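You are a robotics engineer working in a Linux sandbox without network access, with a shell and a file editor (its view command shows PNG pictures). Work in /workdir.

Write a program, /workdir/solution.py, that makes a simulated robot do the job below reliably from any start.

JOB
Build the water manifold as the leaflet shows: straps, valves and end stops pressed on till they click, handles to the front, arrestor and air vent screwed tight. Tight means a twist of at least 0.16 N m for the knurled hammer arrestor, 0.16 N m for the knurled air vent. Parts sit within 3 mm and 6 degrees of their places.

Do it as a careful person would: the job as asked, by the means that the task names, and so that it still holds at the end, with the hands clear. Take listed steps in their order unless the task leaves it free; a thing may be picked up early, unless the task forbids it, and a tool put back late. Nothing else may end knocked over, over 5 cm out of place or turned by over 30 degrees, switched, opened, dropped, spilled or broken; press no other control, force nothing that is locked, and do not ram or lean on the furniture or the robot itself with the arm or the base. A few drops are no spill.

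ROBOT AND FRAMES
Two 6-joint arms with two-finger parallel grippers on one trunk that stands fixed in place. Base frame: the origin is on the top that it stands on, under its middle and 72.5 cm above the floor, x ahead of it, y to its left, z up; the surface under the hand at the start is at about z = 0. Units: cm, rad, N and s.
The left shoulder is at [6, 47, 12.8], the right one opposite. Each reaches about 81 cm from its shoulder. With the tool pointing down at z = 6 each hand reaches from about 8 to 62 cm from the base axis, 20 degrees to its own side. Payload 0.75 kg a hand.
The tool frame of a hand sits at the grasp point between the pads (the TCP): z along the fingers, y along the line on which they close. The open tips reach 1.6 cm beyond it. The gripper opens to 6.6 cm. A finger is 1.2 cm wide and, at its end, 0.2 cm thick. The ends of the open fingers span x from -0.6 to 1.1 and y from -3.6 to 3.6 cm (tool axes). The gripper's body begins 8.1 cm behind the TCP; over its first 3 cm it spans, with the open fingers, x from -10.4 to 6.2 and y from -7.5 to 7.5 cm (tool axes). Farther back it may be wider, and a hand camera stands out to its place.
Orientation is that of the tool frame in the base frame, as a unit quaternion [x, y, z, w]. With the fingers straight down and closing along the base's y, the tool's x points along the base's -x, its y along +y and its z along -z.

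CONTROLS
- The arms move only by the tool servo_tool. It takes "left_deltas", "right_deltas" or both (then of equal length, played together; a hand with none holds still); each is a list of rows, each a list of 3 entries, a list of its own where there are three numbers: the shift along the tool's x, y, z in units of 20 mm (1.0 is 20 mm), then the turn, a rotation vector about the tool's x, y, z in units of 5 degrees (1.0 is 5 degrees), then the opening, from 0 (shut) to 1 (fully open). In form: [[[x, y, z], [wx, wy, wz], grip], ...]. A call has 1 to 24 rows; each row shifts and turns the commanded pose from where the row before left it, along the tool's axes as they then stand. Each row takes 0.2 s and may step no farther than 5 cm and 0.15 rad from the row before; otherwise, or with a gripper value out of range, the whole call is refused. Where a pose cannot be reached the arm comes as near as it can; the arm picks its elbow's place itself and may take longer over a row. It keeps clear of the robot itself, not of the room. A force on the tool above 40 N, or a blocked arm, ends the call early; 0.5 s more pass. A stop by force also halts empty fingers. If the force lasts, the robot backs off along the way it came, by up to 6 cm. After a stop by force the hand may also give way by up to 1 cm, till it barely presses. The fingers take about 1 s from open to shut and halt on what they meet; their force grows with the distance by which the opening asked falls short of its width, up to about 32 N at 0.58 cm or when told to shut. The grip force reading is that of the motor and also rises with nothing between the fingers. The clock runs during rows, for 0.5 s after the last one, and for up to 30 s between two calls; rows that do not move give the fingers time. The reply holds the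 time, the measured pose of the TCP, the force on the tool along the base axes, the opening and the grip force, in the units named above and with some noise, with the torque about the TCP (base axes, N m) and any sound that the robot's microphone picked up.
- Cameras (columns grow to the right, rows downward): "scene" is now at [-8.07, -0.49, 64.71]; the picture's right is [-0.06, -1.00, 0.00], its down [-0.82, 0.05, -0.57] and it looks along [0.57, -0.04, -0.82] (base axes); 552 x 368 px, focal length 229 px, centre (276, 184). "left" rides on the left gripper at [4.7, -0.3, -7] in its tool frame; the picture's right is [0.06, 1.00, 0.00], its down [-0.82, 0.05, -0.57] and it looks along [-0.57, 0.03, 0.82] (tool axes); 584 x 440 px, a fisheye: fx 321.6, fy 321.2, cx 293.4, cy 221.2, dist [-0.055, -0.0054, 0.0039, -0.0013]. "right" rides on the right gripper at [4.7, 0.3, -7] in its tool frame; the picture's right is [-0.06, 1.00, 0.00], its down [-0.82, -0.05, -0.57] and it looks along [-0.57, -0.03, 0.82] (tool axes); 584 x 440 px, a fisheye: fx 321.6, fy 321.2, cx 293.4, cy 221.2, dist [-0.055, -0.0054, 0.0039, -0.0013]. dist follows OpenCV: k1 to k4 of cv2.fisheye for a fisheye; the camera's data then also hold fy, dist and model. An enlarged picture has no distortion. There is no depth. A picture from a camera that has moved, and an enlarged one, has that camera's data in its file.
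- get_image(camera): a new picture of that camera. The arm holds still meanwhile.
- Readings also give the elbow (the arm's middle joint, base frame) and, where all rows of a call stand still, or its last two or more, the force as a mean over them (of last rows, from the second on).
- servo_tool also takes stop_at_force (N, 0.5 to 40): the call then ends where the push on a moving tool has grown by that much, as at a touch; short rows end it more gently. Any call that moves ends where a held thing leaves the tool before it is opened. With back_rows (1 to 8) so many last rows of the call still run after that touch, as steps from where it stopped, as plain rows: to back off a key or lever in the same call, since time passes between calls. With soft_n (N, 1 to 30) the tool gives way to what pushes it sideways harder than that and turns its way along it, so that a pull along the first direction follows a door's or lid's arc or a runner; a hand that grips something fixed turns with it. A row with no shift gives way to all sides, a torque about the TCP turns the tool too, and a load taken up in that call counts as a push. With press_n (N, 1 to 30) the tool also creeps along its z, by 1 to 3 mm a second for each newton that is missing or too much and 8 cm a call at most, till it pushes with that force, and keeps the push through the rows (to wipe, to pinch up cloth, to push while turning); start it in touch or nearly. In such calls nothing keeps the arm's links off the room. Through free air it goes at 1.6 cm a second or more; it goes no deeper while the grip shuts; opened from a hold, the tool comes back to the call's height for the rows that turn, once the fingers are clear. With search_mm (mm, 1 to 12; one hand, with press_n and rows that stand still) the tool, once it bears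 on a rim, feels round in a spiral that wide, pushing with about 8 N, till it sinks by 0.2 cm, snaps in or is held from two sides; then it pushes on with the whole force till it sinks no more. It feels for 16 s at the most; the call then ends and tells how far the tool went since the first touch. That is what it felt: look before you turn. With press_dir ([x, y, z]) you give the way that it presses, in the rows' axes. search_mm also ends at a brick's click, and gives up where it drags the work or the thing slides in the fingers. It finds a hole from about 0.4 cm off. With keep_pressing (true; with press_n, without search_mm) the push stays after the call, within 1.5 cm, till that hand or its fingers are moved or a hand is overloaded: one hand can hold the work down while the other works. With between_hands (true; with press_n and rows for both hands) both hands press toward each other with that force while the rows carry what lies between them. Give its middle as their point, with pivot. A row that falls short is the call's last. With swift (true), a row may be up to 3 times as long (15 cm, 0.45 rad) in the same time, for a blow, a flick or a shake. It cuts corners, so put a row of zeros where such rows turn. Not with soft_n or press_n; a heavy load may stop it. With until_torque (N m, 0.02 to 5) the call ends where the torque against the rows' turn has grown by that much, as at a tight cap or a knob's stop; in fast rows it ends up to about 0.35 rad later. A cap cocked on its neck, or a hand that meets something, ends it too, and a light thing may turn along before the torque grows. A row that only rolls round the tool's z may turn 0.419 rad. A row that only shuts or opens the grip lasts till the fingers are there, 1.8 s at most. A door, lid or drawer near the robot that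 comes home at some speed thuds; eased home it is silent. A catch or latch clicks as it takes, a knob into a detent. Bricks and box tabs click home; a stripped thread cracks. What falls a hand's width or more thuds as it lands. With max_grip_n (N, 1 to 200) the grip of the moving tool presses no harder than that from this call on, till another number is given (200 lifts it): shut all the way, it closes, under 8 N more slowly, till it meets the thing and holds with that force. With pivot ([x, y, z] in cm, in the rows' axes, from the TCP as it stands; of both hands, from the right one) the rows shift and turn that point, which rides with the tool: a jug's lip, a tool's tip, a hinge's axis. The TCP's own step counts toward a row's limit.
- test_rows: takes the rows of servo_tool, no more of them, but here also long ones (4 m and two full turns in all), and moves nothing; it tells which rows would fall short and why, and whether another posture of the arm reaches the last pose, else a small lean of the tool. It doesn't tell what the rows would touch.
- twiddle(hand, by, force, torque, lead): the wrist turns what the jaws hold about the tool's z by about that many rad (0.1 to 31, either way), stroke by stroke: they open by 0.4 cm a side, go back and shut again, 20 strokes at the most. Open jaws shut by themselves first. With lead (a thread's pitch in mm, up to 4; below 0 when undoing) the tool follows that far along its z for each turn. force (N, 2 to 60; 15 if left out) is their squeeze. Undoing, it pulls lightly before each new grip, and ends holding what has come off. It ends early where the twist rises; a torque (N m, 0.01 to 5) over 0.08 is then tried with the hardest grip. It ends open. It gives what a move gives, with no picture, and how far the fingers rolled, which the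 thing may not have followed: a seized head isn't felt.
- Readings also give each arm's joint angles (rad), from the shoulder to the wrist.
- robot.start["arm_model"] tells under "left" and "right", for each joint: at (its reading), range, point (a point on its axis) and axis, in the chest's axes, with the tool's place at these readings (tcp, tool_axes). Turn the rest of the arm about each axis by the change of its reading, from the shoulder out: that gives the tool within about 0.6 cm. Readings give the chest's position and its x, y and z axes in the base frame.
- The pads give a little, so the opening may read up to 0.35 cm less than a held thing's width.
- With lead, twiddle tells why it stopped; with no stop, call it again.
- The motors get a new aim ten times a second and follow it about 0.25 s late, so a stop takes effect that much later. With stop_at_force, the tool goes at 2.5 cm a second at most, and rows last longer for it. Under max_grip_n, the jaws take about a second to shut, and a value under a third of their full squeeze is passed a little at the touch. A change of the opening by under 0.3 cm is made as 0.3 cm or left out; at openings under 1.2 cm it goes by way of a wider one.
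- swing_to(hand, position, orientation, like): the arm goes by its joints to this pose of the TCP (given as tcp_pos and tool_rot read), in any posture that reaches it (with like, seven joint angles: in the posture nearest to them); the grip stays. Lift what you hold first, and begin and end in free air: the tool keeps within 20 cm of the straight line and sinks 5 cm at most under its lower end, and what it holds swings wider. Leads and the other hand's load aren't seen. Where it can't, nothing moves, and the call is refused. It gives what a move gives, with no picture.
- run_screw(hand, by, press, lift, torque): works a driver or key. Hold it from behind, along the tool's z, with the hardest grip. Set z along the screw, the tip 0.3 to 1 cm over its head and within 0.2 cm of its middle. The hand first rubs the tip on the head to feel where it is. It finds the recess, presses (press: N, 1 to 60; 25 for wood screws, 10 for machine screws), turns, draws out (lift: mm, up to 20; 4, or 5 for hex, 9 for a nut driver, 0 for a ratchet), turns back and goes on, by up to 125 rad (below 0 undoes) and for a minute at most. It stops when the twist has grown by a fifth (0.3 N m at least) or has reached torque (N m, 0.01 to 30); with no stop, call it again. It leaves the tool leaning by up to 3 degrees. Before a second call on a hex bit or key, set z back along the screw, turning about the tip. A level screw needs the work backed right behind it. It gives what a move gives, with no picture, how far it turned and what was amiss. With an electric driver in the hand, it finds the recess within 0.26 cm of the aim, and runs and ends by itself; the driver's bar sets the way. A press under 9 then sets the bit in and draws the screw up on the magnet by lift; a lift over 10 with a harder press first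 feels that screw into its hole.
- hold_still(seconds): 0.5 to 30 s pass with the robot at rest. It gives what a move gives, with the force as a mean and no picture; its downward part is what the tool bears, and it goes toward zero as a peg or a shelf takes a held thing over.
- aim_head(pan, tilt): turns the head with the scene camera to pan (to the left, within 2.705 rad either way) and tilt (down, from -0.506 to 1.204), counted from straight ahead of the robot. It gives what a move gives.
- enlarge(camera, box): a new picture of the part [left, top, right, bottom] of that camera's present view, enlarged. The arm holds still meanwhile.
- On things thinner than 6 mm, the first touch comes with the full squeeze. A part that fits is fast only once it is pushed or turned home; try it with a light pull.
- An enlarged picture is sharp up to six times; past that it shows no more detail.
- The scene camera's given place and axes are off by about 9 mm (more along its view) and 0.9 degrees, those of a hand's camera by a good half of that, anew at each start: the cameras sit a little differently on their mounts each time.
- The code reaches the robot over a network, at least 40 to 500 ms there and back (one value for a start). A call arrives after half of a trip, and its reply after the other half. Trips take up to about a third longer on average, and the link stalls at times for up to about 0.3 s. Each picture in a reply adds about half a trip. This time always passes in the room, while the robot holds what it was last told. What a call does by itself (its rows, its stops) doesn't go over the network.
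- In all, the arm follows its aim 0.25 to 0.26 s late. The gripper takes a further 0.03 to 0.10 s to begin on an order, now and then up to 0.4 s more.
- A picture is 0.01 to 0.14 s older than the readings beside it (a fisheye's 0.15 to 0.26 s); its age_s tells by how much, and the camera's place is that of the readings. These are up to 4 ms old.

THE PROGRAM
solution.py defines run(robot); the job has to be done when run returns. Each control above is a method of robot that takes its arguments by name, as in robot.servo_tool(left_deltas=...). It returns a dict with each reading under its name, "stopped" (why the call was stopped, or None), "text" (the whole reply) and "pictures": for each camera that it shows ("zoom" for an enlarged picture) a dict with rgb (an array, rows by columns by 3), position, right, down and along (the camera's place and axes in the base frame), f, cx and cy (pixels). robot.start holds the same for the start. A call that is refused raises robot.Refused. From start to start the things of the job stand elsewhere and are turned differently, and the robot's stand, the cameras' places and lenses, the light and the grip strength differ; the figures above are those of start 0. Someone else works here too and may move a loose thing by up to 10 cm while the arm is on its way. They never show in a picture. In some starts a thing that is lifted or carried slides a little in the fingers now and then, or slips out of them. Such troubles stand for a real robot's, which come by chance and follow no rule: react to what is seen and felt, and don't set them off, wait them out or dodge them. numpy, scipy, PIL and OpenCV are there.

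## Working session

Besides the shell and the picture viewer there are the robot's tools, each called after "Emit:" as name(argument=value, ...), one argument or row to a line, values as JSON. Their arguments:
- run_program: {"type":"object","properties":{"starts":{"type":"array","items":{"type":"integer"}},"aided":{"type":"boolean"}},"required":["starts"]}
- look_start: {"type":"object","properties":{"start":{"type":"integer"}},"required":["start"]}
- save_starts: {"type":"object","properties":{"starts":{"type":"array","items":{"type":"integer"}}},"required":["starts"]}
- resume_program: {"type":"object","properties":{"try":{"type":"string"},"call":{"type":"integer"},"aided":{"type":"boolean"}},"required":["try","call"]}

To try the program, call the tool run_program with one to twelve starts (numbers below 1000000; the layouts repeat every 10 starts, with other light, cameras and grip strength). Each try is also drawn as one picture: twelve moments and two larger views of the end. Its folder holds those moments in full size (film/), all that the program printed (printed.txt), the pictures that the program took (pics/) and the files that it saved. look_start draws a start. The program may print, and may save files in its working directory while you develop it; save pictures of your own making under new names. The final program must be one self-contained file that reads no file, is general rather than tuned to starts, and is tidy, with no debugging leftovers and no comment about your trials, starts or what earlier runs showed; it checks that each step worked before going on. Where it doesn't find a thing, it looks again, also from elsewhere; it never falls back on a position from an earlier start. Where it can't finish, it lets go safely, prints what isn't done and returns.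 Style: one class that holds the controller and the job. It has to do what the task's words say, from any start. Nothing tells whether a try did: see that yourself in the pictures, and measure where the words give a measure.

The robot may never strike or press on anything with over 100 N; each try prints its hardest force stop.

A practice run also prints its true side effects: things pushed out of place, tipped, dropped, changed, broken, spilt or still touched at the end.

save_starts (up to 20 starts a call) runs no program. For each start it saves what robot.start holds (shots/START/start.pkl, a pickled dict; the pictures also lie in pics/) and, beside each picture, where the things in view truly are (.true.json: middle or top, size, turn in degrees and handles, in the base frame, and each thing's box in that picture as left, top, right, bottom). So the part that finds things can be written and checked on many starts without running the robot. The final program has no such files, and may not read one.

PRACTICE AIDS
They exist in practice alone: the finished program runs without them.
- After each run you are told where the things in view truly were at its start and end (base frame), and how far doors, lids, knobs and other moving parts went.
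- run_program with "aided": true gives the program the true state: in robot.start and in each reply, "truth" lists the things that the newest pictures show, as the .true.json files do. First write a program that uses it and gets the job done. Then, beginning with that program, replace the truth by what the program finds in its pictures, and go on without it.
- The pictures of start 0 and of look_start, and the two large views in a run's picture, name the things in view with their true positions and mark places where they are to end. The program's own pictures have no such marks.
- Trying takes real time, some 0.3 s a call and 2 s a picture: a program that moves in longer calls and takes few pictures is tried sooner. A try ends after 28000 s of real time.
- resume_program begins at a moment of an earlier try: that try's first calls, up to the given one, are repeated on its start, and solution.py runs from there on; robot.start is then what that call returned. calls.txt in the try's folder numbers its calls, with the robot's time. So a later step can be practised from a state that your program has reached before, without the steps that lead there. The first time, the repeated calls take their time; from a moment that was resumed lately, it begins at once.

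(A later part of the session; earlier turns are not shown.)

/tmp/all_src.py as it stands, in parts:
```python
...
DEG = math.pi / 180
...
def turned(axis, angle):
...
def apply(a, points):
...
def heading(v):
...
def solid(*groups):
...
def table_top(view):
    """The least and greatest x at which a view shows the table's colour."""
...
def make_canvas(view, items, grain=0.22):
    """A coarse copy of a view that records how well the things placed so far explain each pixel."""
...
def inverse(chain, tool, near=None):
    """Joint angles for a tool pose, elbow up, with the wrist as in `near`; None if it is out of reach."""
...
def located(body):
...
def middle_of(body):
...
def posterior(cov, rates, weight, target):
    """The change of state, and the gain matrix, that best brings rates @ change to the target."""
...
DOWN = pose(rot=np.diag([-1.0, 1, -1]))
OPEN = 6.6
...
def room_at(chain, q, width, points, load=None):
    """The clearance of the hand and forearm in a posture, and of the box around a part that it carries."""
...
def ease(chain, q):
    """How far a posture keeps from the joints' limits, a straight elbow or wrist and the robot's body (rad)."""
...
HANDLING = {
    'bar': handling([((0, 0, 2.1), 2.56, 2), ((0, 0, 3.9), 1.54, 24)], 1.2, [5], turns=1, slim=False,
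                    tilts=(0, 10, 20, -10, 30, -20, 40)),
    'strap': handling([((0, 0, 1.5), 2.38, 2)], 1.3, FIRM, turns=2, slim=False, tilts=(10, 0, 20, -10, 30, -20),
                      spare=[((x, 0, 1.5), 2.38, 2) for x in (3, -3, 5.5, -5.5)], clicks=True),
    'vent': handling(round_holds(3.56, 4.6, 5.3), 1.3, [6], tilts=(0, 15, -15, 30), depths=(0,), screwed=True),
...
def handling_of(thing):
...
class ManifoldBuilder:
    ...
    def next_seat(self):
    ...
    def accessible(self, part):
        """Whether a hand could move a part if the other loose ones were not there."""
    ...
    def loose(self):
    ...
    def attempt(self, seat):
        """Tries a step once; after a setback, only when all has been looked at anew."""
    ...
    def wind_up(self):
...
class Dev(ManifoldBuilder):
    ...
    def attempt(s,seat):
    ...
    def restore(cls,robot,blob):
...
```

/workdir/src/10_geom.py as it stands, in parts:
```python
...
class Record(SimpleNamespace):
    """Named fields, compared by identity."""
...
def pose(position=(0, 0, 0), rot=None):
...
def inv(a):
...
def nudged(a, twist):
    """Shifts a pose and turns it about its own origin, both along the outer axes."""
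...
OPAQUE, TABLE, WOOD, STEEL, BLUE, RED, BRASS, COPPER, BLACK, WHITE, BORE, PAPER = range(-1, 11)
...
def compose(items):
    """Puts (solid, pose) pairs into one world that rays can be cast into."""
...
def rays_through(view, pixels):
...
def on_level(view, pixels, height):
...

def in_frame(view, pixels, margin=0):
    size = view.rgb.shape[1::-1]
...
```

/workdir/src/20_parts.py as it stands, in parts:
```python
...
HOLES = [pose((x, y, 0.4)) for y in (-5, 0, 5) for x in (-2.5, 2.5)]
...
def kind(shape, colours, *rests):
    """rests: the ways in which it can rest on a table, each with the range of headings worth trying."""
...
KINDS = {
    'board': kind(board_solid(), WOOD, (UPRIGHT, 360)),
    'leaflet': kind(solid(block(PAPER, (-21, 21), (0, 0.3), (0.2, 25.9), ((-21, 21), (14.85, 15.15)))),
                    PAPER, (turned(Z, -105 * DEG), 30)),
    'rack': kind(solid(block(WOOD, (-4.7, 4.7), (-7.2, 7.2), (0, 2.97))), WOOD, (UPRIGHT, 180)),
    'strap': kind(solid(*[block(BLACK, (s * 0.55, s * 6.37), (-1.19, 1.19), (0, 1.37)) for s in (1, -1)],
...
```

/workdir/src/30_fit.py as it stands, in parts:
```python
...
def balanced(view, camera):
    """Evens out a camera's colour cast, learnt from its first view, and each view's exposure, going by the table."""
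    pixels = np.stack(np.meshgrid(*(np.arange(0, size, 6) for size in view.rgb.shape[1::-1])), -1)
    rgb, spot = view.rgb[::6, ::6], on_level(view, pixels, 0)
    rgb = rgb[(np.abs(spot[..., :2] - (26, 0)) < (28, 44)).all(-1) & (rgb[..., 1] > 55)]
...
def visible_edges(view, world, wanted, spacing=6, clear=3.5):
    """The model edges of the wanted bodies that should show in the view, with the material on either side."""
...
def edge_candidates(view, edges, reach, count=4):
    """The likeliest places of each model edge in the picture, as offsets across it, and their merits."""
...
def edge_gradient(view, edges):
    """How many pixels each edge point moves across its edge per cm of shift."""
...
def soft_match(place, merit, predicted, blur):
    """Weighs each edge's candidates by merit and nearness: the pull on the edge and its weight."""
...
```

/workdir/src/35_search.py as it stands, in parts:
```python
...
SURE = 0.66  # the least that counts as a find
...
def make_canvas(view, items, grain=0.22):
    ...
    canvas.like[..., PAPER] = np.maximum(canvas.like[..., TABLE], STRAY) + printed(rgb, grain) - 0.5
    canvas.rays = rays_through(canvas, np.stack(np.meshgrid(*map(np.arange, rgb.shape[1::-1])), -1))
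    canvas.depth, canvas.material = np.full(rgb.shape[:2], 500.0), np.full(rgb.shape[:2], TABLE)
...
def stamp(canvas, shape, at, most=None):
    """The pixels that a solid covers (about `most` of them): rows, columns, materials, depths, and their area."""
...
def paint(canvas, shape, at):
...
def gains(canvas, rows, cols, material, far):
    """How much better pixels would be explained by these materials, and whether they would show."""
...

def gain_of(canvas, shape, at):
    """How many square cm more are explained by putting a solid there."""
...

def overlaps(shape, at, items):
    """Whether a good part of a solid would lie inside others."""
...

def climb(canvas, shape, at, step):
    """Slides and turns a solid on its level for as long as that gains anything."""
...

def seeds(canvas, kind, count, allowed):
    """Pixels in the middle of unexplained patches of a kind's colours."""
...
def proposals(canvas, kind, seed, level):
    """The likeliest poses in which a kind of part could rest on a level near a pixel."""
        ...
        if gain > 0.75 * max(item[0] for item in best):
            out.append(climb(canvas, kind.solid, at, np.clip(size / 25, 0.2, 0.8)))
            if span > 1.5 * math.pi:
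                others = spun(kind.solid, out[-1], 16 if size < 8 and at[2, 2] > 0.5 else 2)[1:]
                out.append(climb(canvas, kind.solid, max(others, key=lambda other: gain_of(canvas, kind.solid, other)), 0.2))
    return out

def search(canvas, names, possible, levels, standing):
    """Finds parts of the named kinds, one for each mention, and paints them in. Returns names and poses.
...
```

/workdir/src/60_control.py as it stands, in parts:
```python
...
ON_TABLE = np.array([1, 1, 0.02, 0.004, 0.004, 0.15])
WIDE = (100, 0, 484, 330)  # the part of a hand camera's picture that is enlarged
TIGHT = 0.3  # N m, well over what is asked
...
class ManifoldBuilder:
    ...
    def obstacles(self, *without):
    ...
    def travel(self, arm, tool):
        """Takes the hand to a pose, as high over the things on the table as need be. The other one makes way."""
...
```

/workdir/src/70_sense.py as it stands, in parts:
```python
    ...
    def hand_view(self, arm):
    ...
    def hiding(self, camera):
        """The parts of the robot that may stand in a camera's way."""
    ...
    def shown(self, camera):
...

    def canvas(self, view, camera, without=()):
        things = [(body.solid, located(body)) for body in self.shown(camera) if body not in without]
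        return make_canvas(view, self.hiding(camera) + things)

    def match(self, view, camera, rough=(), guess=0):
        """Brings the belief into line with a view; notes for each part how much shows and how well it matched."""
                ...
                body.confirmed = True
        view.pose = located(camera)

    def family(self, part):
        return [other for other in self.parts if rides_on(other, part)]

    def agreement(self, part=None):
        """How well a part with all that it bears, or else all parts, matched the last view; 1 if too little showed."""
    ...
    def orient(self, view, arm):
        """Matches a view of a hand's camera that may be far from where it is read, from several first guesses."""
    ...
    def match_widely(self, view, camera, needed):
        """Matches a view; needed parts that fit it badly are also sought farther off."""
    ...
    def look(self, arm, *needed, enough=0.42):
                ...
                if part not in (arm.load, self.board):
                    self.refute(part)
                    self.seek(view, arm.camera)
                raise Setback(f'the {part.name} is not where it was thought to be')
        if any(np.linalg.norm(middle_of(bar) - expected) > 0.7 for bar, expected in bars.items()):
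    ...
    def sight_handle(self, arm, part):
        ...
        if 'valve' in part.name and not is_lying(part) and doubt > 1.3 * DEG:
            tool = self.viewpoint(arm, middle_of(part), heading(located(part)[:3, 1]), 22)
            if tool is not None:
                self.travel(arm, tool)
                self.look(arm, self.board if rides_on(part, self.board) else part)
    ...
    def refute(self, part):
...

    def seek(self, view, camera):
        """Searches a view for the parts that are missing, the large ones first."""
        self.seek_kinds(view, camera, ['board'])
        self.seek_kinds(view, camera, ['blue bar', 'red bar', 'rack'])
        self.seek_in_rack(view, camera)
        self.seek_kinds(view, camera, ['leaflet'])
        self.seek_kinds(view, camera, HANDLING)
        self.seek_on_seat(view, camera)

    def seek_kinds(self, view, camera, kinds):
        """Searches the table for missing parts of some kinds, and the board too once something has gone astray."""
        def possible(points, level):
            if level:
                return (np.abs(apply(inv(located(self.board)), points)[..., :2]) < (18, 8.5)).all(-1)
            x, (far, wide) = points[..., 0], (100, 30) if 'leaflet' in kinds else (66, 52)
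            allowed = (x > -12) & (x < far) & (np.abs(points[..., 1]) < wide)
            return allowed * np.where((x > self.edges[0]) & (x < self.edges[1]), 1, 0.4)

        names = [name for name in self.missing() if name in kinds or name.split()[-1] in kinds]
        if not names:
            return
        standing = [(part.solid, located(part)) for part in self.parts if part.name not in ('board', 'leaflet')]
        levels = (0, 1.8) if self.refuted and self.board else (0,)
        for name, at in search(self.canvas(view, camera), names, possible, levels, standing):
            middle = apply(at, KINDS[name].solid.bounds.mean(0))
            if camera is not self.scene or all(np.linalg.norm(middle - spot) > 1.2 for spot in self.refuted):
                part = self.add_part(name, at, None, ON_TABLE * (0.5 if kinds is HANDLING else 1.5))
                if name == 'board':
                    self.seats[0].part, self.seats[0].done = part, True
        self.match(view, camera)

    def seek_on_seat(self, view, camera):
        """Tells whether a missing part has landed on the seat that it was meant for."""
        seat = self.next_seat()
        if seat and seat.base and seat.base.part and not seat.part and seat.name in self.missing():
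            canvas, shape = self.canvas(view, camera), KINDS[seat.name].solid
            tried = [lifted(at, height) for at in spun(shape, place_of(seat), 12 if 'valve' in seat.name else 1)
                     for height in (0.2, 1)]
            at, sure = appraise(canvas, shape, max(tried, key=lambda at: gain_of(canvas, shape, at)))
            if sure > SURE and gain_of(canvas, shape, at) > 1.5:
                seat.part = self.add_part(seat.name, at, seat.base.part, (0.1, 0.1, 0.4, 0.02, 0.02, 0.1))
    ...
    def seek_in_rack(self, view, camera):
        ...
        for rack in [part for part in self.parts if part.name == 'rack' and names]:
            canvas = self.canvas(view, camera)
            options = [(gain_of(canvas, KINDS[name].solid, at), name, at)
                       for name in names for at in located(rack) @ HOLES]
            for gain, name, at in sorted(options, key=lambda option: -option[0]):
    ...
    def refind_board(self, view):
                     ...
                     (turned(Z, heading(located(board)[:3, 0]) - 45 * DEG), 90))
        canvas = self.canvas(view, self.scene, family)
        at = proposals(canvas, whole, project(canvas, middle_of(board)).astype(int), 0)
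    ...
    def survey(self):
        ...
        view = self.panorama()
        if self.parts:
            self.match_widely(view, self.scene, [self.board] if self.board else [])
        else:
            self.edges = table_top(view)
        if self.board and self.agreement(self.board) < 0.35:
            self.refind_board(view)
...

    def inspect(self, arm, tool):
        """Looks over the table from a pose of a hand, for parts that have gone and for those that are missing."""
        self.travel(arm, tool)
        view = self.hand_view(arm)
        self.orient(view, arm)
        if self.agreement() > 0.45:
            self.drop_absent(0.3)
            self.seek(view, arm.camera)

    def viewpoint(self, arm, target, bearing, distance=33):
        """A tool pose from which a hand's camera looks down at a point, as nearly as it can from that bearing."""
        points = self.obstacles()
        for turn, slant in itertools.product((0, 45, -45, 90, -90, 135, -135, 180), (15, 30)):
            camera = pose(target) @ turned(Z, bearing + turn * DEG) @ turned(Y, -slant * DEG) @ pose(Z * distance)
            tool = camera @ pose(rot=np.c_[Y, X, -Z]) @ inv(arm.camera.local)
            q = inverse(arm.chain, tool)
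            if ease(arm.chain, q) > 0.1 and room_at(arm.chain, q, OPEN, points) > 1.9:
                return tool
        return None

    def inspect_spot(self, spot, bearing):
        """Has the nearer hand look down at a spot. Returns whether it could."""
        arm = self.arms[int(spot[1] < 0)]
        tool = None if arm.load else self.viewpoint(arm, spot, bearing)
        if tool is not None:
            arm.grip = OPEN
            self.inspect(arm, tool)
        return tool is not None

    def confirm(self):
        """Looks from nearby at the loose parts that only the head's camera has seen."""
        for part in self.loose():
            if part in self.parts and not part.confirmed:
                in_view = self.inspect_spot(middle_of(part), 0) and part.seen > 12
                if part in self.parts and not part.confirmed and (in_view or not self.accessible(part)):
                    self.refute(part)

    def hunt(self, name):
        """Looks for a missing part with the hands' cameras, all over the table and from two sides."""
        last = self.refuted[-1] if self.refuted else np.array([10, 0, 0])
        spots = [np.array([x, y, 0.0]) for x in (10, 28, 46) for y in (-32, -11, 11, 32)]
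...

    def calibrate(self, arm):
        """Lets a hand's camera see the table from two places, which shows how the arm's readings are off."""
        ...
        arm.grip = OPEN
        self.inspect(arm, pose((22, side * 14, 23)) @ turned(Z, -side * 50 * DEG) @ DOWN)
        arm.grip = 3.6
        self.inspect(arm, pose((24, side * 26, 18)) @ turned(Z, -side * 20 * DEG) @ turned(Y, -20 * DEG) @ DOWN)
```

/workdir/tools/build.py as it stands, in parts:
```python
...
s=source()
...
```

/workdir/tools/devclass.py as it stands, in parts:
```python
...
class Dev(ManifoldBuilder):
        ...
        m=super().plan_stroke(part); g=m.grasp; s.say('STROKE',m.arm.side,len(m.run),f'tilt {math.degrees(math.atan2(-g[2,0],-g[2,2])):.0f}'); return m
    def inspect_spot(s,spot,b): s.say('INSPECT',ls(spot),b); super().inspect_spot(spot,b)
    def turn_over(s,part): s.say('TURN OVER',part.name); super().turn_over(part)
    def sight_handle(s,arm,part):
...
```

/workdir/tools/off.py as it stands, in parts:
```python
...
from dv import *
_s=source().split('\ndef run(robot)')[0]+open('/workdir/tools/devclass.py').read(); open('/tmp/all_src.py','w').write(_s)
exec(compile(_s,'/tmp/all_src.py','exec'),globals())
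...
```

```bash
cd /workdir && python3 - <<'E'
import sys; sys.path.insert(0,'tools')
from ed import *
f='src/35_search.py'
between(f,'def gain_of(canvas','def overlaps(','''def gain_of(canvases, shape, at):
    """How many square cm more of some views are explained by putting a solid there."""
    total = 0
    for canvas in canvases:
        rows, cols, material, far, area = stamp(canvas, shape, at, 4000 / len(canvases))
        total += (gains(canvas, rows, cols, material, far)[0] * (far / canvas.f) ** 2).sum() * area
    return total / len(canvases)


def sighting(canvas, shape, at):
    """How well a solid's colours suit a view, and where its edges may lie there, in cm; None if it hardly shows."""
    rows, cols, material, far, _ = stamp(canvas, shape, at, 4000)
    shows = gains(canvas, rows, cols, material, far)[1]
    telling = shows & ~np.isin(material, (STEEL, WHITE))
    if not telling.any() or shows.mean() < 0.25:
        return None
    edges = visible_edges(canvas.view, compose([(shape, at)] + canvas.items), [0], 4)
    if len(edges.point) < 10:
        return None
    pixel = far.mean() / canvas.view.f
    gradient = edge_gradient(canvas.view, edges) * pixel
    place, merit = edge_candidates(canvas.view, edges, round(0.6 / pixel))
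    return Record(colours=canvas.like[rows, cols, material][telling].mean(), place=place * pixel, merit=merit,
                  rates=np.c_[gradient, np.cross(edges.point - at[:3, 3], gradient)], weight=edges.weight,
                  finest=max(1.5 * pixel, 0.008 * np.ptp(shape.bounds, axis=0).max()))


def appraise(canvases, shape, at, free=False):
    """Moves a solid, on its level or freely, till its outline fits. Returns that pose and how sure it is, 0 to 1."""
    sights = list(filter(None, (sighting(canvas, shape, at) for canvas in canvases)))
    if len(sights) <= free:
        return at, 0.0
    change, prior = np.zeros(6), np.diag([0.2, 0.2, 0.2 * free, 0.02 * free, 0.02 * free, 0.02])
    for share in np.linspace(0, 1, 6):
        terms, sure = [], []
        for sight in sights:
            blur, moved = 0.3 * (sight.finest / 0.3) ** share, sight.rates @ change
            pull, weight = soft_match(sight.place, sight.merit, moved, blur)
            terms.append((sight.rates, weight * sight.weight / blur ** 2, pull + moved))
            sure.append(min(sight.colours / 0.75, 1) * min(np.average(weight, weights=sight.weight) / 0.75, 1))
        change = posterior(prior, *map(np.concatenate, zip(*terms)))[0]
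    return nudged(at, change), np.mean(sure) * (0.93 + 0.07 * at[2, 2] if len(sights) < 2 else 1 - 0.03 * free)


''')
between(f,'def climb(canvas','def seeds(','''def climb(canvases, shape, at, step, free=False):
    """Shifts and turns a solid, on its level or freely, for as long as that gains anything."""
    middle, best = pose(shape.bounds.mean(0)), gain_of(canvases, shape, at)
    while step > 0.09:
        before, corners = best, (shape.bounds - middle[:3, 3]) @ at[:3, :3].T
        twists = [np.r_[axis, 0, 0, 0] for axis in (X, Y, Z)[:2 + free]]
        twists += [np.r_[0, 0, 0, axis] / np.linalg.norm(np.cross(corners, axis), axis=1).max()
                   for axis in (at[:3, :3].T if free else [Z])]
        for twist in twists:
            for tried in (nudged(at @ middle, twist * way) @ inv(middle) for way in (step, -step)):
                gain = gain_of(canvases, shape, tried)
                if gain > best:
                    at, best = tried, gain
                    break
        if best < before + 0.01:
            step /= 2
    return at


''')
sub(f,"out.append(climb(canvas, kind.solid, at, np.clip(size / 25, 0.2, 0.8)))","out.append(climb([canvas], kind.solid, at, np.clip(size / 25, 0.2, 0.8)))")
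sub(f,"""                out.append(climb(canvas, kind.solid, max(others, key=lambda other: gain_of(canvas, kind.solid, other)), 0.2))""",
"""                other = max(others, key=lambda other: gain_of([canvas], kind.solid, other))
                out.append(climb([canvas], kind.solid, other, 0.2))""")
s=open(f).read(); s=s[:s.index('def search(canvas')]+'''def candidates(canvases, kind, count, possible):
    """Poses, each with how sure it is, in which parts of a kind may stand on the table.
    Views from several sides also tell those in which they lie on other things."""
    starts = []
    for canvas in canvases[:2]:
        allowed = possible(on_level(canvas, pixel_grid(canvas.depth), 2))
        starts += [(level, at) for seed in seeds(canvas, kind, count, allowed)
                   for level in ((0, 2, 4) if canvases[1:] else [0])
                   for at in proposals(canvas, kind, seed, level) if possible(at[:3, 3])]
    if not canvases[1:]:
        return [appraise(canvases, kind.solid, at) for _, at in starts]
    starts.sort(key=lambda start: -gain_of(canvases, kind.solid, start[1]))
    chosen = [(at, False) for level, at in starts if level == 0][:3] + [(at, True) for _, at in starts[:5]]
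    return [appraise(canvases, kind.solid, climb(canvases, kind.solid, at, 0.8, free), free) for at, free in chosen]


def search(canvases, names, possible, standing):
    """Finds parts of the named kinds, one for each mention, and paints them in. Returns names and poses.
    possible(points) tells how likely something rests at such places; standing are the solids known to be there."""
    missing, found, before = list(names), [], -1
    while len(found) > before:
        before, tried, least = len(found), [], None
        for name in sorted(set(missing)):
            rivals = sum(KINDS[other].colours[0] == KINDS[name].colours[0] for other in missing)
            count = rivals + (1 if canvases[1:] else 3)
            tried += [(name, *candidate) for candidate in candidates(canvases, KINDS[name], count, possible)]
        while True:
            taken = standing + [(KINDS[name].solid, at) for name, at in found]
            rated = [(gain_of(canvases, KINDS[name].solid, at) * sure ** 2, sure, name, at) for name, at, sure in tried
                     if name in missing and sure > SURE and not overlaps(KINDS[name].solid, at, taken)]
            rated = [item for item in rated if item[0] > 0.6]
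            least = least or max((item[1] for item in rated), default=1) - 0.14
            rated = [item for item in rated if item[1] > least]
            if not rated:
                break
            name, at = max(rated, key=lambda item: item[0])[2:]
            found.append((name, at))
            for canvas in canvases:
                paint(canvas, KINDS[name].solid, at)
            missing.remove(name)
    return found
'''
open(f,'w').write(s)
sub(f,"rays_through(canvas, np.stack(np.meshgrid(*map(np.arange, rgb.shape[1::-1])), -1))","rays_through(canvas, pixel_grid(rgb))")
sub('src/30_fit.py',"    pixels = np.stack(np.meshgrid(*(np.arange(0, size, 6) for size in view.rgb.shape[1::-1])), -1)\n","    pixels = pixel_grid(view.rgb, 6)\n")
sub('src/10_geom.py',"def in_frame(view","""def pixel_grid(image, step=1):
    return np.stack(np.meshgrid(*(np.arange(0, size, step) for size in image.shape[1::-1])), -1)


def in_frame(view""")
E
grep -n "overlaps\|gain_of\|appraise\|search(" src/70_sense.py; sed -n '/^def overlaps/,/^def /p' src/35_search.py
```

```text
184:        for name, at in search(self.canvas(view, camera), names, possible, levels, standing):
199:            at, sure = appraise(canvas, shape, max(tried, key=lambda at: gain_of(canvas, shape, at)))
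200:            if sure > SURE and gain_of(canvas, shape, at) > 1.5:
209:            options = [(gain_of(canvas, KINDS[name].solid, at), name, at)
213:                if gain > 0.5 and name in self.missing() and not overlaps(KINDS[name].solid, at, pipes):
def overlaps(shape, at, items):
    """Whether a good part of a solid would lie inside others."""
    core = apply(at, 0.7 * shape.skin + 0.3 * shape.bounds.mean(0))
    return any(within(apply(inv(there), core), other.bounds[0], other.bounds[7]).mean() > 0.12 for other, there in items)


def climb(canvases, shape, at, step, free=False):
```

```bash
cd /workdir && python3 - <<'E'
import sys; sys.path.insert(0,'tools')
from ed import *
f='src/70_sense.py'
sub(f,'''    def canvas(self, view, camera, without=()):
        things = [(body.solid, located(body)) for body in self.shown(camera) if body not in without]
        return make_canvas(view, self.hiding(camera) + things)
''','''    def canvas(self, view, without=()):
        return make_canvas(view, view.robot + [(part.solid, located(part)) for part in self.parts if part not in without])
''')
sub(f,'''        view.pose = located(camera)

    def family''','''        view.pose = located(camera)
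        view.robot = self.hiding(camera) + [(body.solid, located(body)) for body in shown if body not in self.parts]

    def family''')
sub(f,'''                    self.refute(part)
                    self.seek(view, arm.camera)
''','''                    self.refute(part)
''')
sub(f,'''            tool = self.viewpoint(arm, middle_of(part), heading(located(part)[:3, 1]), 22)
            if tool is not None:
''','''            for tool in self.viewpoints(arm, middle_of(part), heading(located(part)[:3, 1]), 22):
''')
between(f,"    def seek(self, view, camera):","    def seek_on_seat(",'''    def seek(self, view, camera):
        """Searches a view for the parts that are missing, the large ones first."""
        self.seek_kinds(view, camera, ['board'])
        self.seek_kinds(view, camera, ['blue bar', 'red bar', 'rack'])
        self.seek_in_rack(view, camera)
        self.seek_kinds(view, camera, ['leaflet'])
        self.seek_kinds(view, camera, HANDLING)
        self.seek_on_seat(view, camera)

    def seek_kinds(self, view, camera, kinds):
        """Searches the table for missing parts of some kinds."""
        def possible(points):
            x, (far, wide) = points[..., 0], (100, 30) if 'leaflet' in kinds else (66, 52)
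            allowed = (x > -12) & (x < far) & (np.abs(points[..., 1]) < wide)
            return allowed * np.where((x > self.edges[0]) & (x < self.edges[1]), 1, 0.4)

        names = [name for name in self.missing() if name in kinds or name.split()[-1] in kinds]
        if self.refuted and camera is not self.scene:  # one view can't tell how a fallen part lies
            names = [name for name in names if name.split()[-1] not in HANDLING]
        if not names:
            return
        standing = [(part.solid, located(part)) for part in self.parts if part.name not in ('board', 'leaflet')]
        for name, at in search([self.canvas(view)], names, possible, standing):
            middle = apply(at, KINDS[name].solid.bounds.mean(0))
            if camera is not self.scene or all(np.linalg.norm(middle - spot) > 1.2 for spot in self.refuted):
                part = self.add_part(name, at, None, ON_TABLE * (0.5 if kinds is HANDLING else 1.5))
                if name == 'board':
                    self.seats[0].part, self.seats[0].done = part, True
        self.match(view, camera)

    def seek_around(self, views, spot):
        """Searches views of a spot from several sides for missing parts, however they lie."""
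        names = [name for name in self.missing() if name.split()[-1] in HANDLING]
        standing = [(part.solid, located(part)) for part in self.loose() if handling_of(part).slim]
        for name, at in search([self.canvas(view) for view in views], names,
                               lambda points: np.linalg.norm((points - spot)[..., :2], axis=-1) < 17, standing):
            flat = any(np.allclose(at[2], rest[2]) for rest, _ in KINDS[name].rests)
            self.add_part(name, at, None, ON_TABLE * 0.3 if flat else LEANING).confirmed = True

''')
sub(f,'''            canvas, shape = self.canvas(view, camera), KINDS[seat.name].solid''','''            canvases, shape = [self.canvas(view)], KINDS[seat.name].solid''')
sub(f,"appraise(canvas, shape, max(tried, key=lambda at: gain_of(canvas, shape, at)))","appraise(canvases, shape, max(tried, key=lambda at: gain_of(canvases, shape, at)))")
sub(f,"gain_of(canvas, shape, at) > 1.5","gain_of(canvases, shape, at) > 1.5")
sub(f,"            canvas = self.canvas(view, camera)\n            options = [(gain_of(canvas, KINDS","            canvas = self.canvas(view)\n            options = [(gain_of([canvas], KINDS")
sub(f,"self.canvas(view, self.scene, family)","self.canvas(view, family)")
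sub(f,'''        if self.parts:
            self.match_widely(view, self.scene, [self.board] if self.board else [])
        else:
            self.edges = table_top(view)
''','''        self.match_widely(view, self.scene, [self.board] if self.board else [])
        if not self.parts:
            self.edges = table_top(view)
''')
between(f,"    def inspect(self, arm, tool):","    def calibrate(",'''    def inspect(self, arm, tool):
        """Looks over the table from a pose of a hand, for parts that have gone and for those that are missing.
        Returns the view if it could be made out."""
        self.travel(arm, tool)
        view = self.hand_view(arm)
        self.orient(view, arm)
        if self.agreement() < 0.45:
            return None
        self.drop_absent(0.3)
        self.seek(view, arm.camera)
        return view

    def viewpoints(self, arm, target, bearing, distance=33):
        """Yields tool poses from which a hand's camera looks down at a point, the nearest to a bearing first."""
        points = self.obstacles()
        for turn, slant in itertools.product((0, 45, -45, 90, -90, 135, -135, 180), (15, 30)):
            camera = pose(target) @ turned(Z, bearing + turn * DEG) @ turned(Y, -slant * DEG) @ pose(Z * distance)
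            tool = camera @ pose(rot=np.c_[Y, X, -Z]) @ inv(arm.camera.local)
            q = inverse(arm.chain, tool)
            if ease(arm.chain, q) > 0.1 and room_at(arm.chain, q, OPEN, points) > 1.9:
                yield tool

    def inspect_spot(self, spot, bearing=0):
        """Has the nearer hand look down at a spot: once, or from three sides when something has gone astray.
        Returns whether it could."""
        arm = self.arms[int(spot[1] < 0)]
        options = [] if arm.load else list(self.viewpoints(arm, spot, bearing))
        tools = options[:1]
        while self.refuted and len(tools) < min(len(options), 3):
            tools.append(max(options, key=lambda tool: min(np.linalg.norm((tool - other)[:3, 3]) for other in tools)))
        arm.grip = OPEN if tools else arm.grip
        views = list(filter(None, [self.inspect(arm, tool) for tool in tools]))
        if self.refuted and views:
            self.seek_around(views, spot)
        return bool(tools)

    def confirm(self):
        """Looks from nearby at the loose parts that only the head's camera has seen."""
        for part in self.loose():
            if part in self.parts and not part.confirmed:
                if self.refuted:
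                    self.refute(part)
                in_view = self.inspect_spot(middle_of(part)) and part.seen > 12
                if part in self.parts and not part.confirmed and (in_view or not self.accessible(part)):
                    self.refute(part)

    def hunt(self, name):
        """Looks for a missing part with the hands' cameras, all over the table and from two sides."""
        last = self.refuted[-1] if self.refuted else np.array([10, 0, 0])
        spots = [np.array([x, y, 0.0]) for x in (10, 28, 46) for y in (-32, -11, 11, 32)]
        spots.sort(key=lambda spot: np.linalg.norm(spot - last))
        for bearing, spot in itertools.product([0] if self.refuted else (0, math.pi), [last * (1, 1, 0)] + spots):
            if name in self.missing():
                self.inspect_spot(spot, bearing)

''')
sub('src/60_control.py',"WIDE = (","LEANING = np.array([0.3, 0.3, 0.3, 0.05, 0.05, 0.05])\nWIDE = (")
E
sed -n '/def survey/,/def inspect(/p' src/70_sense.py
```

```text
    def survey(self):
        """Checks with the head's camera that all is where it is thought to be, and searches for what is not."""
        view = self.panorama()
        self.match_widely(view, self.scene, [self.board] if self.board else [])
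        if not self.parts:
            self.edges = table_top(view)
        if self.board and self.agreement(self.board) < 0.35:
            self.refind_board(view)
        self.drop_absent(0.33)
        self.seek(view, self.scene)
        self.stale = False

    def inspect(self, arm, tool):
```

```bash
cd /workdir && python3 - <<'E'
import sys; sys.path.insert(0,'tools')
from ed import *
f='src/70_sense.py'
between(f,"    def inspect_spot(self, spot, bearing=0):","    def hunt(",'''    def outlooks(self, spot, bearing=0):
        """An empty hand, and the poses from which it is to look at a spot: one, or three once things have strayed."""
        ways = [(arm, [] if arm.load else list(self.viewpoints(arm, spot, bearing)))
                for arm in self.arms[::1 if spot[1] > 0 else -1]]
        arm, options = max(ways, key=lambda way: min(len(way[1]), 3))
        tools = options[:1]
        while self.refuted and len(tools) < min(len(options), 3):
            tools.append(max(options, key=lambda tool: min(np.linalg.norm((tool - other)[:3, 3]) for other in tools)))
        return arm, tools

    def examine(self, spot, arm, tools):
        views = list(filter(None, [self.inspect(arm, tool) for tool in tools]))
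        if self.refuted and views:
            self.seek_around(views, spot)

    def confirm(self):
        """Looks from nearby at the loose parts that only the head's camera has seen."""
        for part in self.loose():
            if part in self.parts and not part.confirmed:
                arm, tools = self.outlooks(middle_of(part))
                if tools and self.refuted and not part.parent:
                    self.refute(part)
                self.examine(middle_of(part), arm, tools)
                if part in self.parts and not part.confirmed and (tools and part.seen > 12 or not self.accessible(part)):
                    self.refute(part)

''')
sub(f,"                self.inspect_spot(spot, bearing)\n","                self.examine(spot, *self.outlooks(spot, bearing))\n")
sub(f,'''    def inspect(self, arm, tool):
        """Looks over the table from a pose of a hand, for parts that have gone and for those that are missing.
        Returns the view if it could be made out."""
''','''    def inspect(self, arm, tool, opening=OPEN):
        """Looks over the table from a pose of a hand, for parts that have gone and for those that are missing.
        Returns the view if it could be made out."""
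        arm.grip = opening
''')
sub(f,"        arm.grip = OPEN\n        self.inspect(arm, pose((22","        self.inspect(arm, pose((22")
sub(f,"        arm.grip = 3.6\n","")
sub(f,"turned(Y, -20 * DEG) @ DOWN)","turned(Y, -20 * DEG) @ DOWN, 3.6)")
sub(f,'''            middle = apply(at, KINDS[name].solid.bounds.mean(0))
            if camera is not self.scene or all(np.linalg.norm(middle - spot) > 1.2 for spot in self.refuted):
''','''            if camera is not self.scene or not self.is_refuted(name, at):
''')
sub(f,'''    def seek(self, view, camera):''','''    def is_refuted(self, name, at):
        return any(np.linalg.norm(apply(at, KINDS[name].solid.bounds.mean(0)) - spot) < 1.2 for spot in self.refuted)

    def seek(self, view, camera):''')
sub(f,"for name in names for at in located(rack) @ HOLES]","for name in names for at in located(rack) @ HOLES if not self.is_refuted(name, at)]")
d='tools/devclass.py'
sub(d,"    def inspect_spot(s,spot,b): s.say('INSPECT',ls(spot),b); super().inspect_spot(spot,b)\n",'''    def examine(s,spot,arm,tools): s.say('INSPECT',ls(spot),arm.side,len(tools)); super().examine(spot,arm,tools)
    def seek_around(s,views,spot):
        names={id(k.solid):n for n,k in KINDS.items()}; t0=time.process_time()
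        pickle.dump(dict(spot=spot,missing=s.missing(),parts=[(p.name,located(p),p in s.loose()) for p in s.parts],truth=s.truth,
            views=[dict(pose=v.pose,f=v.f,centre=v.centre,robot=v.robot,rgb=cv2.imencode('.png',np.clip(v.rgb*200,0,65535).astype(np.uint16))[1]) for v in views]),open(f'ex_{s.n:04d}.pkl','wb')) if s.missing() else 0
        super().seek_around(views,spot); s.say(f'  around {time.process_time()-t0:.0f}s missing',s.missing())
        for k,v in enumerate(views):
            im=overlay(v,[(b.solid,located(b)) for b in s.parts]+v.robot,list(range(len(s.parts))))
            cv2.imwrite(f'ex_{s.n:04d}_{k}.jpg',im[:,:,::-1],[cv2.IMWRITE_JPEG_QUALITY,88])
''')
E
cd tools; OMP_NUM_THREADS=1 timeout 570 python3 rec_survey.py 1 11 15 2>&1 | tail -8
```

```text
11 29s [-16.  93.] 0.84 missing [] | 
15 31s [-6. 78.] 1.22 missing ['vent'] | 
```

```bash
cd /workdir && cat > exp/e18.py <<'E'

# one seat only
def run(robot):
    s=Dev.restore(robot,BLOB); seat=s.next_seat(); n=0
    try:
        while not seat.done and n<3: s.attempt(s.next_seat()); n+=1
        s.wind_up(); print('done' if seat.done else 'not done')
    except Exception: s.say(traceback.format_exc()); raise
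E
python3 tools/build.py dev exp/e18.py runs/035_start166/cp_01_39.pkl
```

```text
2303 lines
```

Emit:
resume_program(
  try="035_start166",
  call=39,
  aided=true,
)

```text
start 166: the program ran to its end; ended at 535 s after 174 calls; force stops 0; side effects: none; picture: runs/036_start166/film.png
truly, at the start (base frame, cm): blue manifold bar middle [46.8, -13.0, 2.4], turned 93.0 degrees; blue pex pipe middle [38.9, 26.8, 4.9], turned -87.0 degrees; blue pex pipe middle [43.9, 27.0, 4.9], turned -87.0 degrees; blue pex pipe middle [48.9, 27.3, 4.9], turned -87.0 degrees; blue pex pipe middle [39.1, 21.8, 4.9], turned -87.0 degrees; red manifold bar middle [40.6, -7.0, 2.4], turned -93.0 degrees; red pex pipe middle [44.1, 22.0, 4.9], turned -87.0 degrees; red pex pipe middle [49.1, 22.3, 4.9], turned -87.0 degrees; blue shut-off valve middle [20.9, 18.1, 1.2], turned -57.0 degrees; blue shut-off valve middle [13.1, 14.6, 3.1], turned -69.0 degrees; blue shut-off valve middle [7.6, 23.1, 3.1], turned -58.0 degrees; blue shut-off valve middle [30.2, 17.3, 3.1], turned -97.0 degrees; knurled hammer arrestor middle [40.6, -27.0, 5.4], turned -73.0 degrees; red shut-off valve middle [11.4, -19.1, 3.1], turned -92.0 degrees; red shut-off valve middle [18.7, -28.5, 3.1], turned -127.0 degrees; brass end stop middle [27.6, -27.6, 1.5], turned -82.0 degrees
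truly, at the end (base frame, cm): blue manifold bar middle [47.7, 0.6, 2.4], turned 90.0 degrees; blue pex pipe middle [38.9, 26.8, 4.9], turned -87.0 degrees; blue pex pipe middle [43.9, 27.0, 4.9], turned -87.0 degrees; blue pex pipe middle [48.9, 27.3, 4.9], turned -87.0 degrees; blue pex pipe middle [39.1, 21.8, 4.9], turned -87.0 degrees; red manifold bar middle [39.7, -7.4, 2.4], turned -94.0 degrees; red pex pipe middle [44.1, 22.0, 4.9], turned -87.0 degrees; red pex pipe middle [49.1, 22.3, 4.9], turned -87.0 degrees; blue shut-off valve middle [20.9, 18.1, 1.2], turned -57.0 degrees; blue shut-off valve middle [13.1, 14.6, 3.1], turned -69.0 degrees; blue shut-off valve middle [7.6, 23.1, 3.1], turned -58.0 degrees; blue shut-off valve middle [30.2, 17.5, 3.1], turned -99.0 degrees; knurled hammer arrestor middle [40.6, -27.0, 5.4], turned -73.0 degrees; red shut-off valve middle [11.4, -19.1, 3.1], turned -92.0 degrees; red shut-off valve middle [18.7, -28.5, 3.1], turned -127.0 degrees; brass end stop middle [27.6, -27.6, 1.5], turned -82.0 degrees
blue bar: the blue bar has not stayed in its place
blue bar: the blue bar is not home
blue bar: the blue bar did not go on
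not done
```

```bash
cd /workdir; cut -c1-170 runs/036_start166/log.txt | grep -v settled | head -70; cd runs/036_start166; ls ex_*; python3 ../../tools/mont.py /tmp/m.jpg 3 0.8 $(ls ex_*.jpg | head -6)
```

```text
[47 125s]   forget red bar [40.64 -7.58 2.36] 199/0.15
[47 125s]   found red bar [39.73 -7.94 2.36] up 1.0 yaw -94
[47 125s]   found blue bar [40.75 -11.06 2.36] up 1.0 yaw 169
[47 125s] SURVEY 9s missing [] poor 
[47 125s]   forget red bar [39.73 -7.95 2.36] 191/0.72
[47 125s] INSPECT [39.73 -7.95 2.36] right 3
[52 148s]   forget blue bar [40.46 -10.98 2.36] 139/0.03
[55 162s]   found red bar [39.71 -7.92 2.36] up 1.0 yaw -94
[55 162s]   found blue bar [44.17 -11.63 5.15] up 1.0 yaw -11
[55 162s]   around 19s missing []
[55 162s] FILL 1 blue bar
[55 162s] PICK blue bar [44.17 -11.63 5.15] right cost 0.25 tilt -0 h (0, 0, 2.1) w 2.56 gap 1.8 hid 0  to [31.21 -5.37 3.02]
[57 187s]   look blue_bar 266/0.63  | poor 
[59 190s]   look blue_bar 309/0.67  | poor 
[64 198s]   look  load 310/0.69  | poor 
[64 198s]   in hand [0.06 0.00 0.01 0.04 -0.02 -0.03] w 2.55 grip 32.9
[66 203s]   look board 215/0.75 load 313/0.68  | poor 
[68 207s]   look board 184/0.75 load 321/0.65  | poor 
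[76 220s]   press 5  went [-0.00 -0.00 0.00 -0.04 0.02 -0.06] over 0.41 F [-1.9, -2.3, 6.4] w 2.55
[80 225s]   look board 185/0.78 load 369/0.47  | poor blue_bar:369/0.47
[82 228s]   look board 171/0.70 load 344/0.46  | poor blue_bar:344/0.46
[89 255s]   > servo_tool  the right tool went since the first touch: [0.22, -0.47, -0.03] 
[89 255s]   press 5 {'search_mm': 4} went [0.19 -0.48 -0.07 -0.62 -0.08 0.55] over 0.34 F [-2.9, -3.9, 5.4] w 2.55
[93 260s]   look board 183/0.75 load 287/0.39  | poor blue_bar:287/0.39
[95 263s]   look board 170/0.69 load 265/0.55  | poor 
[101 289s]   > servo_tool  the right tool went since the first touch: [-0.45, -0.01, -0.45] 
[101 289s]   press 5 {'search_mm': 4} went [-0.43 0.00 -0.47 0.73 -0.24 -0.86] over -0.07 F [-4.0, -8.9, 2.9] w 2.55
[103 292s]   push 5 went [0.02 0.03 -0.03 -0.09 0.14 -0.11] F [-2.9, -5.4, 4.0] T [0.22, 0.06, 0.03] w 2.55 q [1.14 0.81 0.93 -0.18 1.69 2.71]
[107 298s]   look board 552/0.48  | poor blue_bar:298/0.27
[107 298s]   forget blue bar [31.00 -5.36 5.67] 298/0.27
[107 298s] SETBACK the blue bar has not stayed in its place
[114 305s]   found blue bar [33.23 -0.52 2.36] up 1.0 yaw 85
[114 305s] SURVEY 6s missing [] poor blue_valve:48/0.47 blue_bar:102/0.48
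[114 305s]   forget blue bar [33.31 -0.68 2.36] 102/0.48
[114 305s] INSPECT [33.31 -0.68 2.36] right 3
[116 318s]   found blue bar [30.78 -5.66 5.60] up 1.0 yaw -93
[118 324s]   forget blue valve [30.46 16.93 3.10] 31/0.27
[120 328s]   around 5s missing ['blue valve']
[120 328s] FILL 1 blue bar
[123 341s]   look board 596/0.66  | poor 
[125 345s]   look board 515/0.69  | poor 
[131 355s]   push 5 went [-0.02 -0.07 -0.21 -0.03 0.01 -0.01] F [-1.2, -0.6, 3.8] T [0.32, 0.01, -0.05] w 2.55 q [1.06 0.53 1.41 -0.01 1.13 2.63]
[135 360s]   look board 578/0.64  | poor 
[135 360s] SETBACK the blue bar is not home
[142 367s]   found blue valve [30.09 17.71 3.10] up 1.0 yaw -87
[142 367s] SURVEY 3s missing [] poor 
[142 367s]   forget blue valve [30.03 17.73 3.10] 48/0.58
[142 367s] INSPECT [30.03 17.73 3.10] left 3
[149 390s]   found blue valve [30.11 17.49 3.16] up 1.0 yaw -99
[149 390s]   around 4s missing []
[149 390s] FILL 1 blue bar
[149 390s] PICK blue bar [31.05 -5.34 5.30] right cost 0.85 tilt 30 h (0, 0, 2.1) w 2.56 gap 1.8 hid 0  to [31.11 -5.36 3.04]
[152 405s]   look board 556/0.72  | poor 
[154 409s]   look board 361/0.65  | poor 
[158 416s]   look  load 203/0.58  | poor 
[158 416s]   in hand [0.04 -0.04 -0.05 -0.84 0.05 -0.33] w 2.55 grip 33.0
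[160 419s]   look board 92/0.72 load 206/0.53  | poor 
[162 423s]   look board 143/0.70 load 240/0.56  | poor 
[170 436s]   press 5  went [0.00 0.00 -0.00 0.04 -0.03 0.05] over 0.41 F [0.2, 1.9, 3.3] w 2.55
[174 440s]   look board 138/0.77 load 312/0.54  | poor 
[176 444s]   look board 160/0.75 load 326/0.53  | poor blue_valve:14/0.43
[184 471s]   > servo_tool  the right tool went since the first touch: [-0.01, -0.1, -0.04] 
[184 471s]   press 5 {'search_mm': 4} went [0.01 -0.05 -0.09 0.41 -0.64 0.10] over 0.34 F [1.8, -0.4, 4.4] w 2.55
[188 476s]   look board 173/0.78 load 362/0.63  | poor 
[190 480s]   look board 155/0.80 load 289/0.68  | poor blue_valve:14/0.50
[196 506s]   > servo_tool  the right tool went since the first touch: [-0.03, 0.09, -0.03] 
[196 506s]   press 5 {'search_mm': 4} went [-0.06 0.08 -0.02 0.47 -0.23 0.16] over 0.38 F [2.9, 5.0, 6.0] w 2.55
[198 509s] PUT DOWN blue bar
[200 512s]   look  load 307/0.66  | poor 
[202 515s]   look  load 304/0.66  | poor 
ex_0055.pkl
ex_0055_0.jpg
ex_0055_1.jpg
ex_0055_2.jpg
ex_0120.pkl
ex_0120_0.jpg
ex_0120_1.jpg
ex_0120_2.jpg
ex_0149.pkl
ex_0149_0.jpg
ex_0149_1.jpg
ex_0149_2.jpg
```

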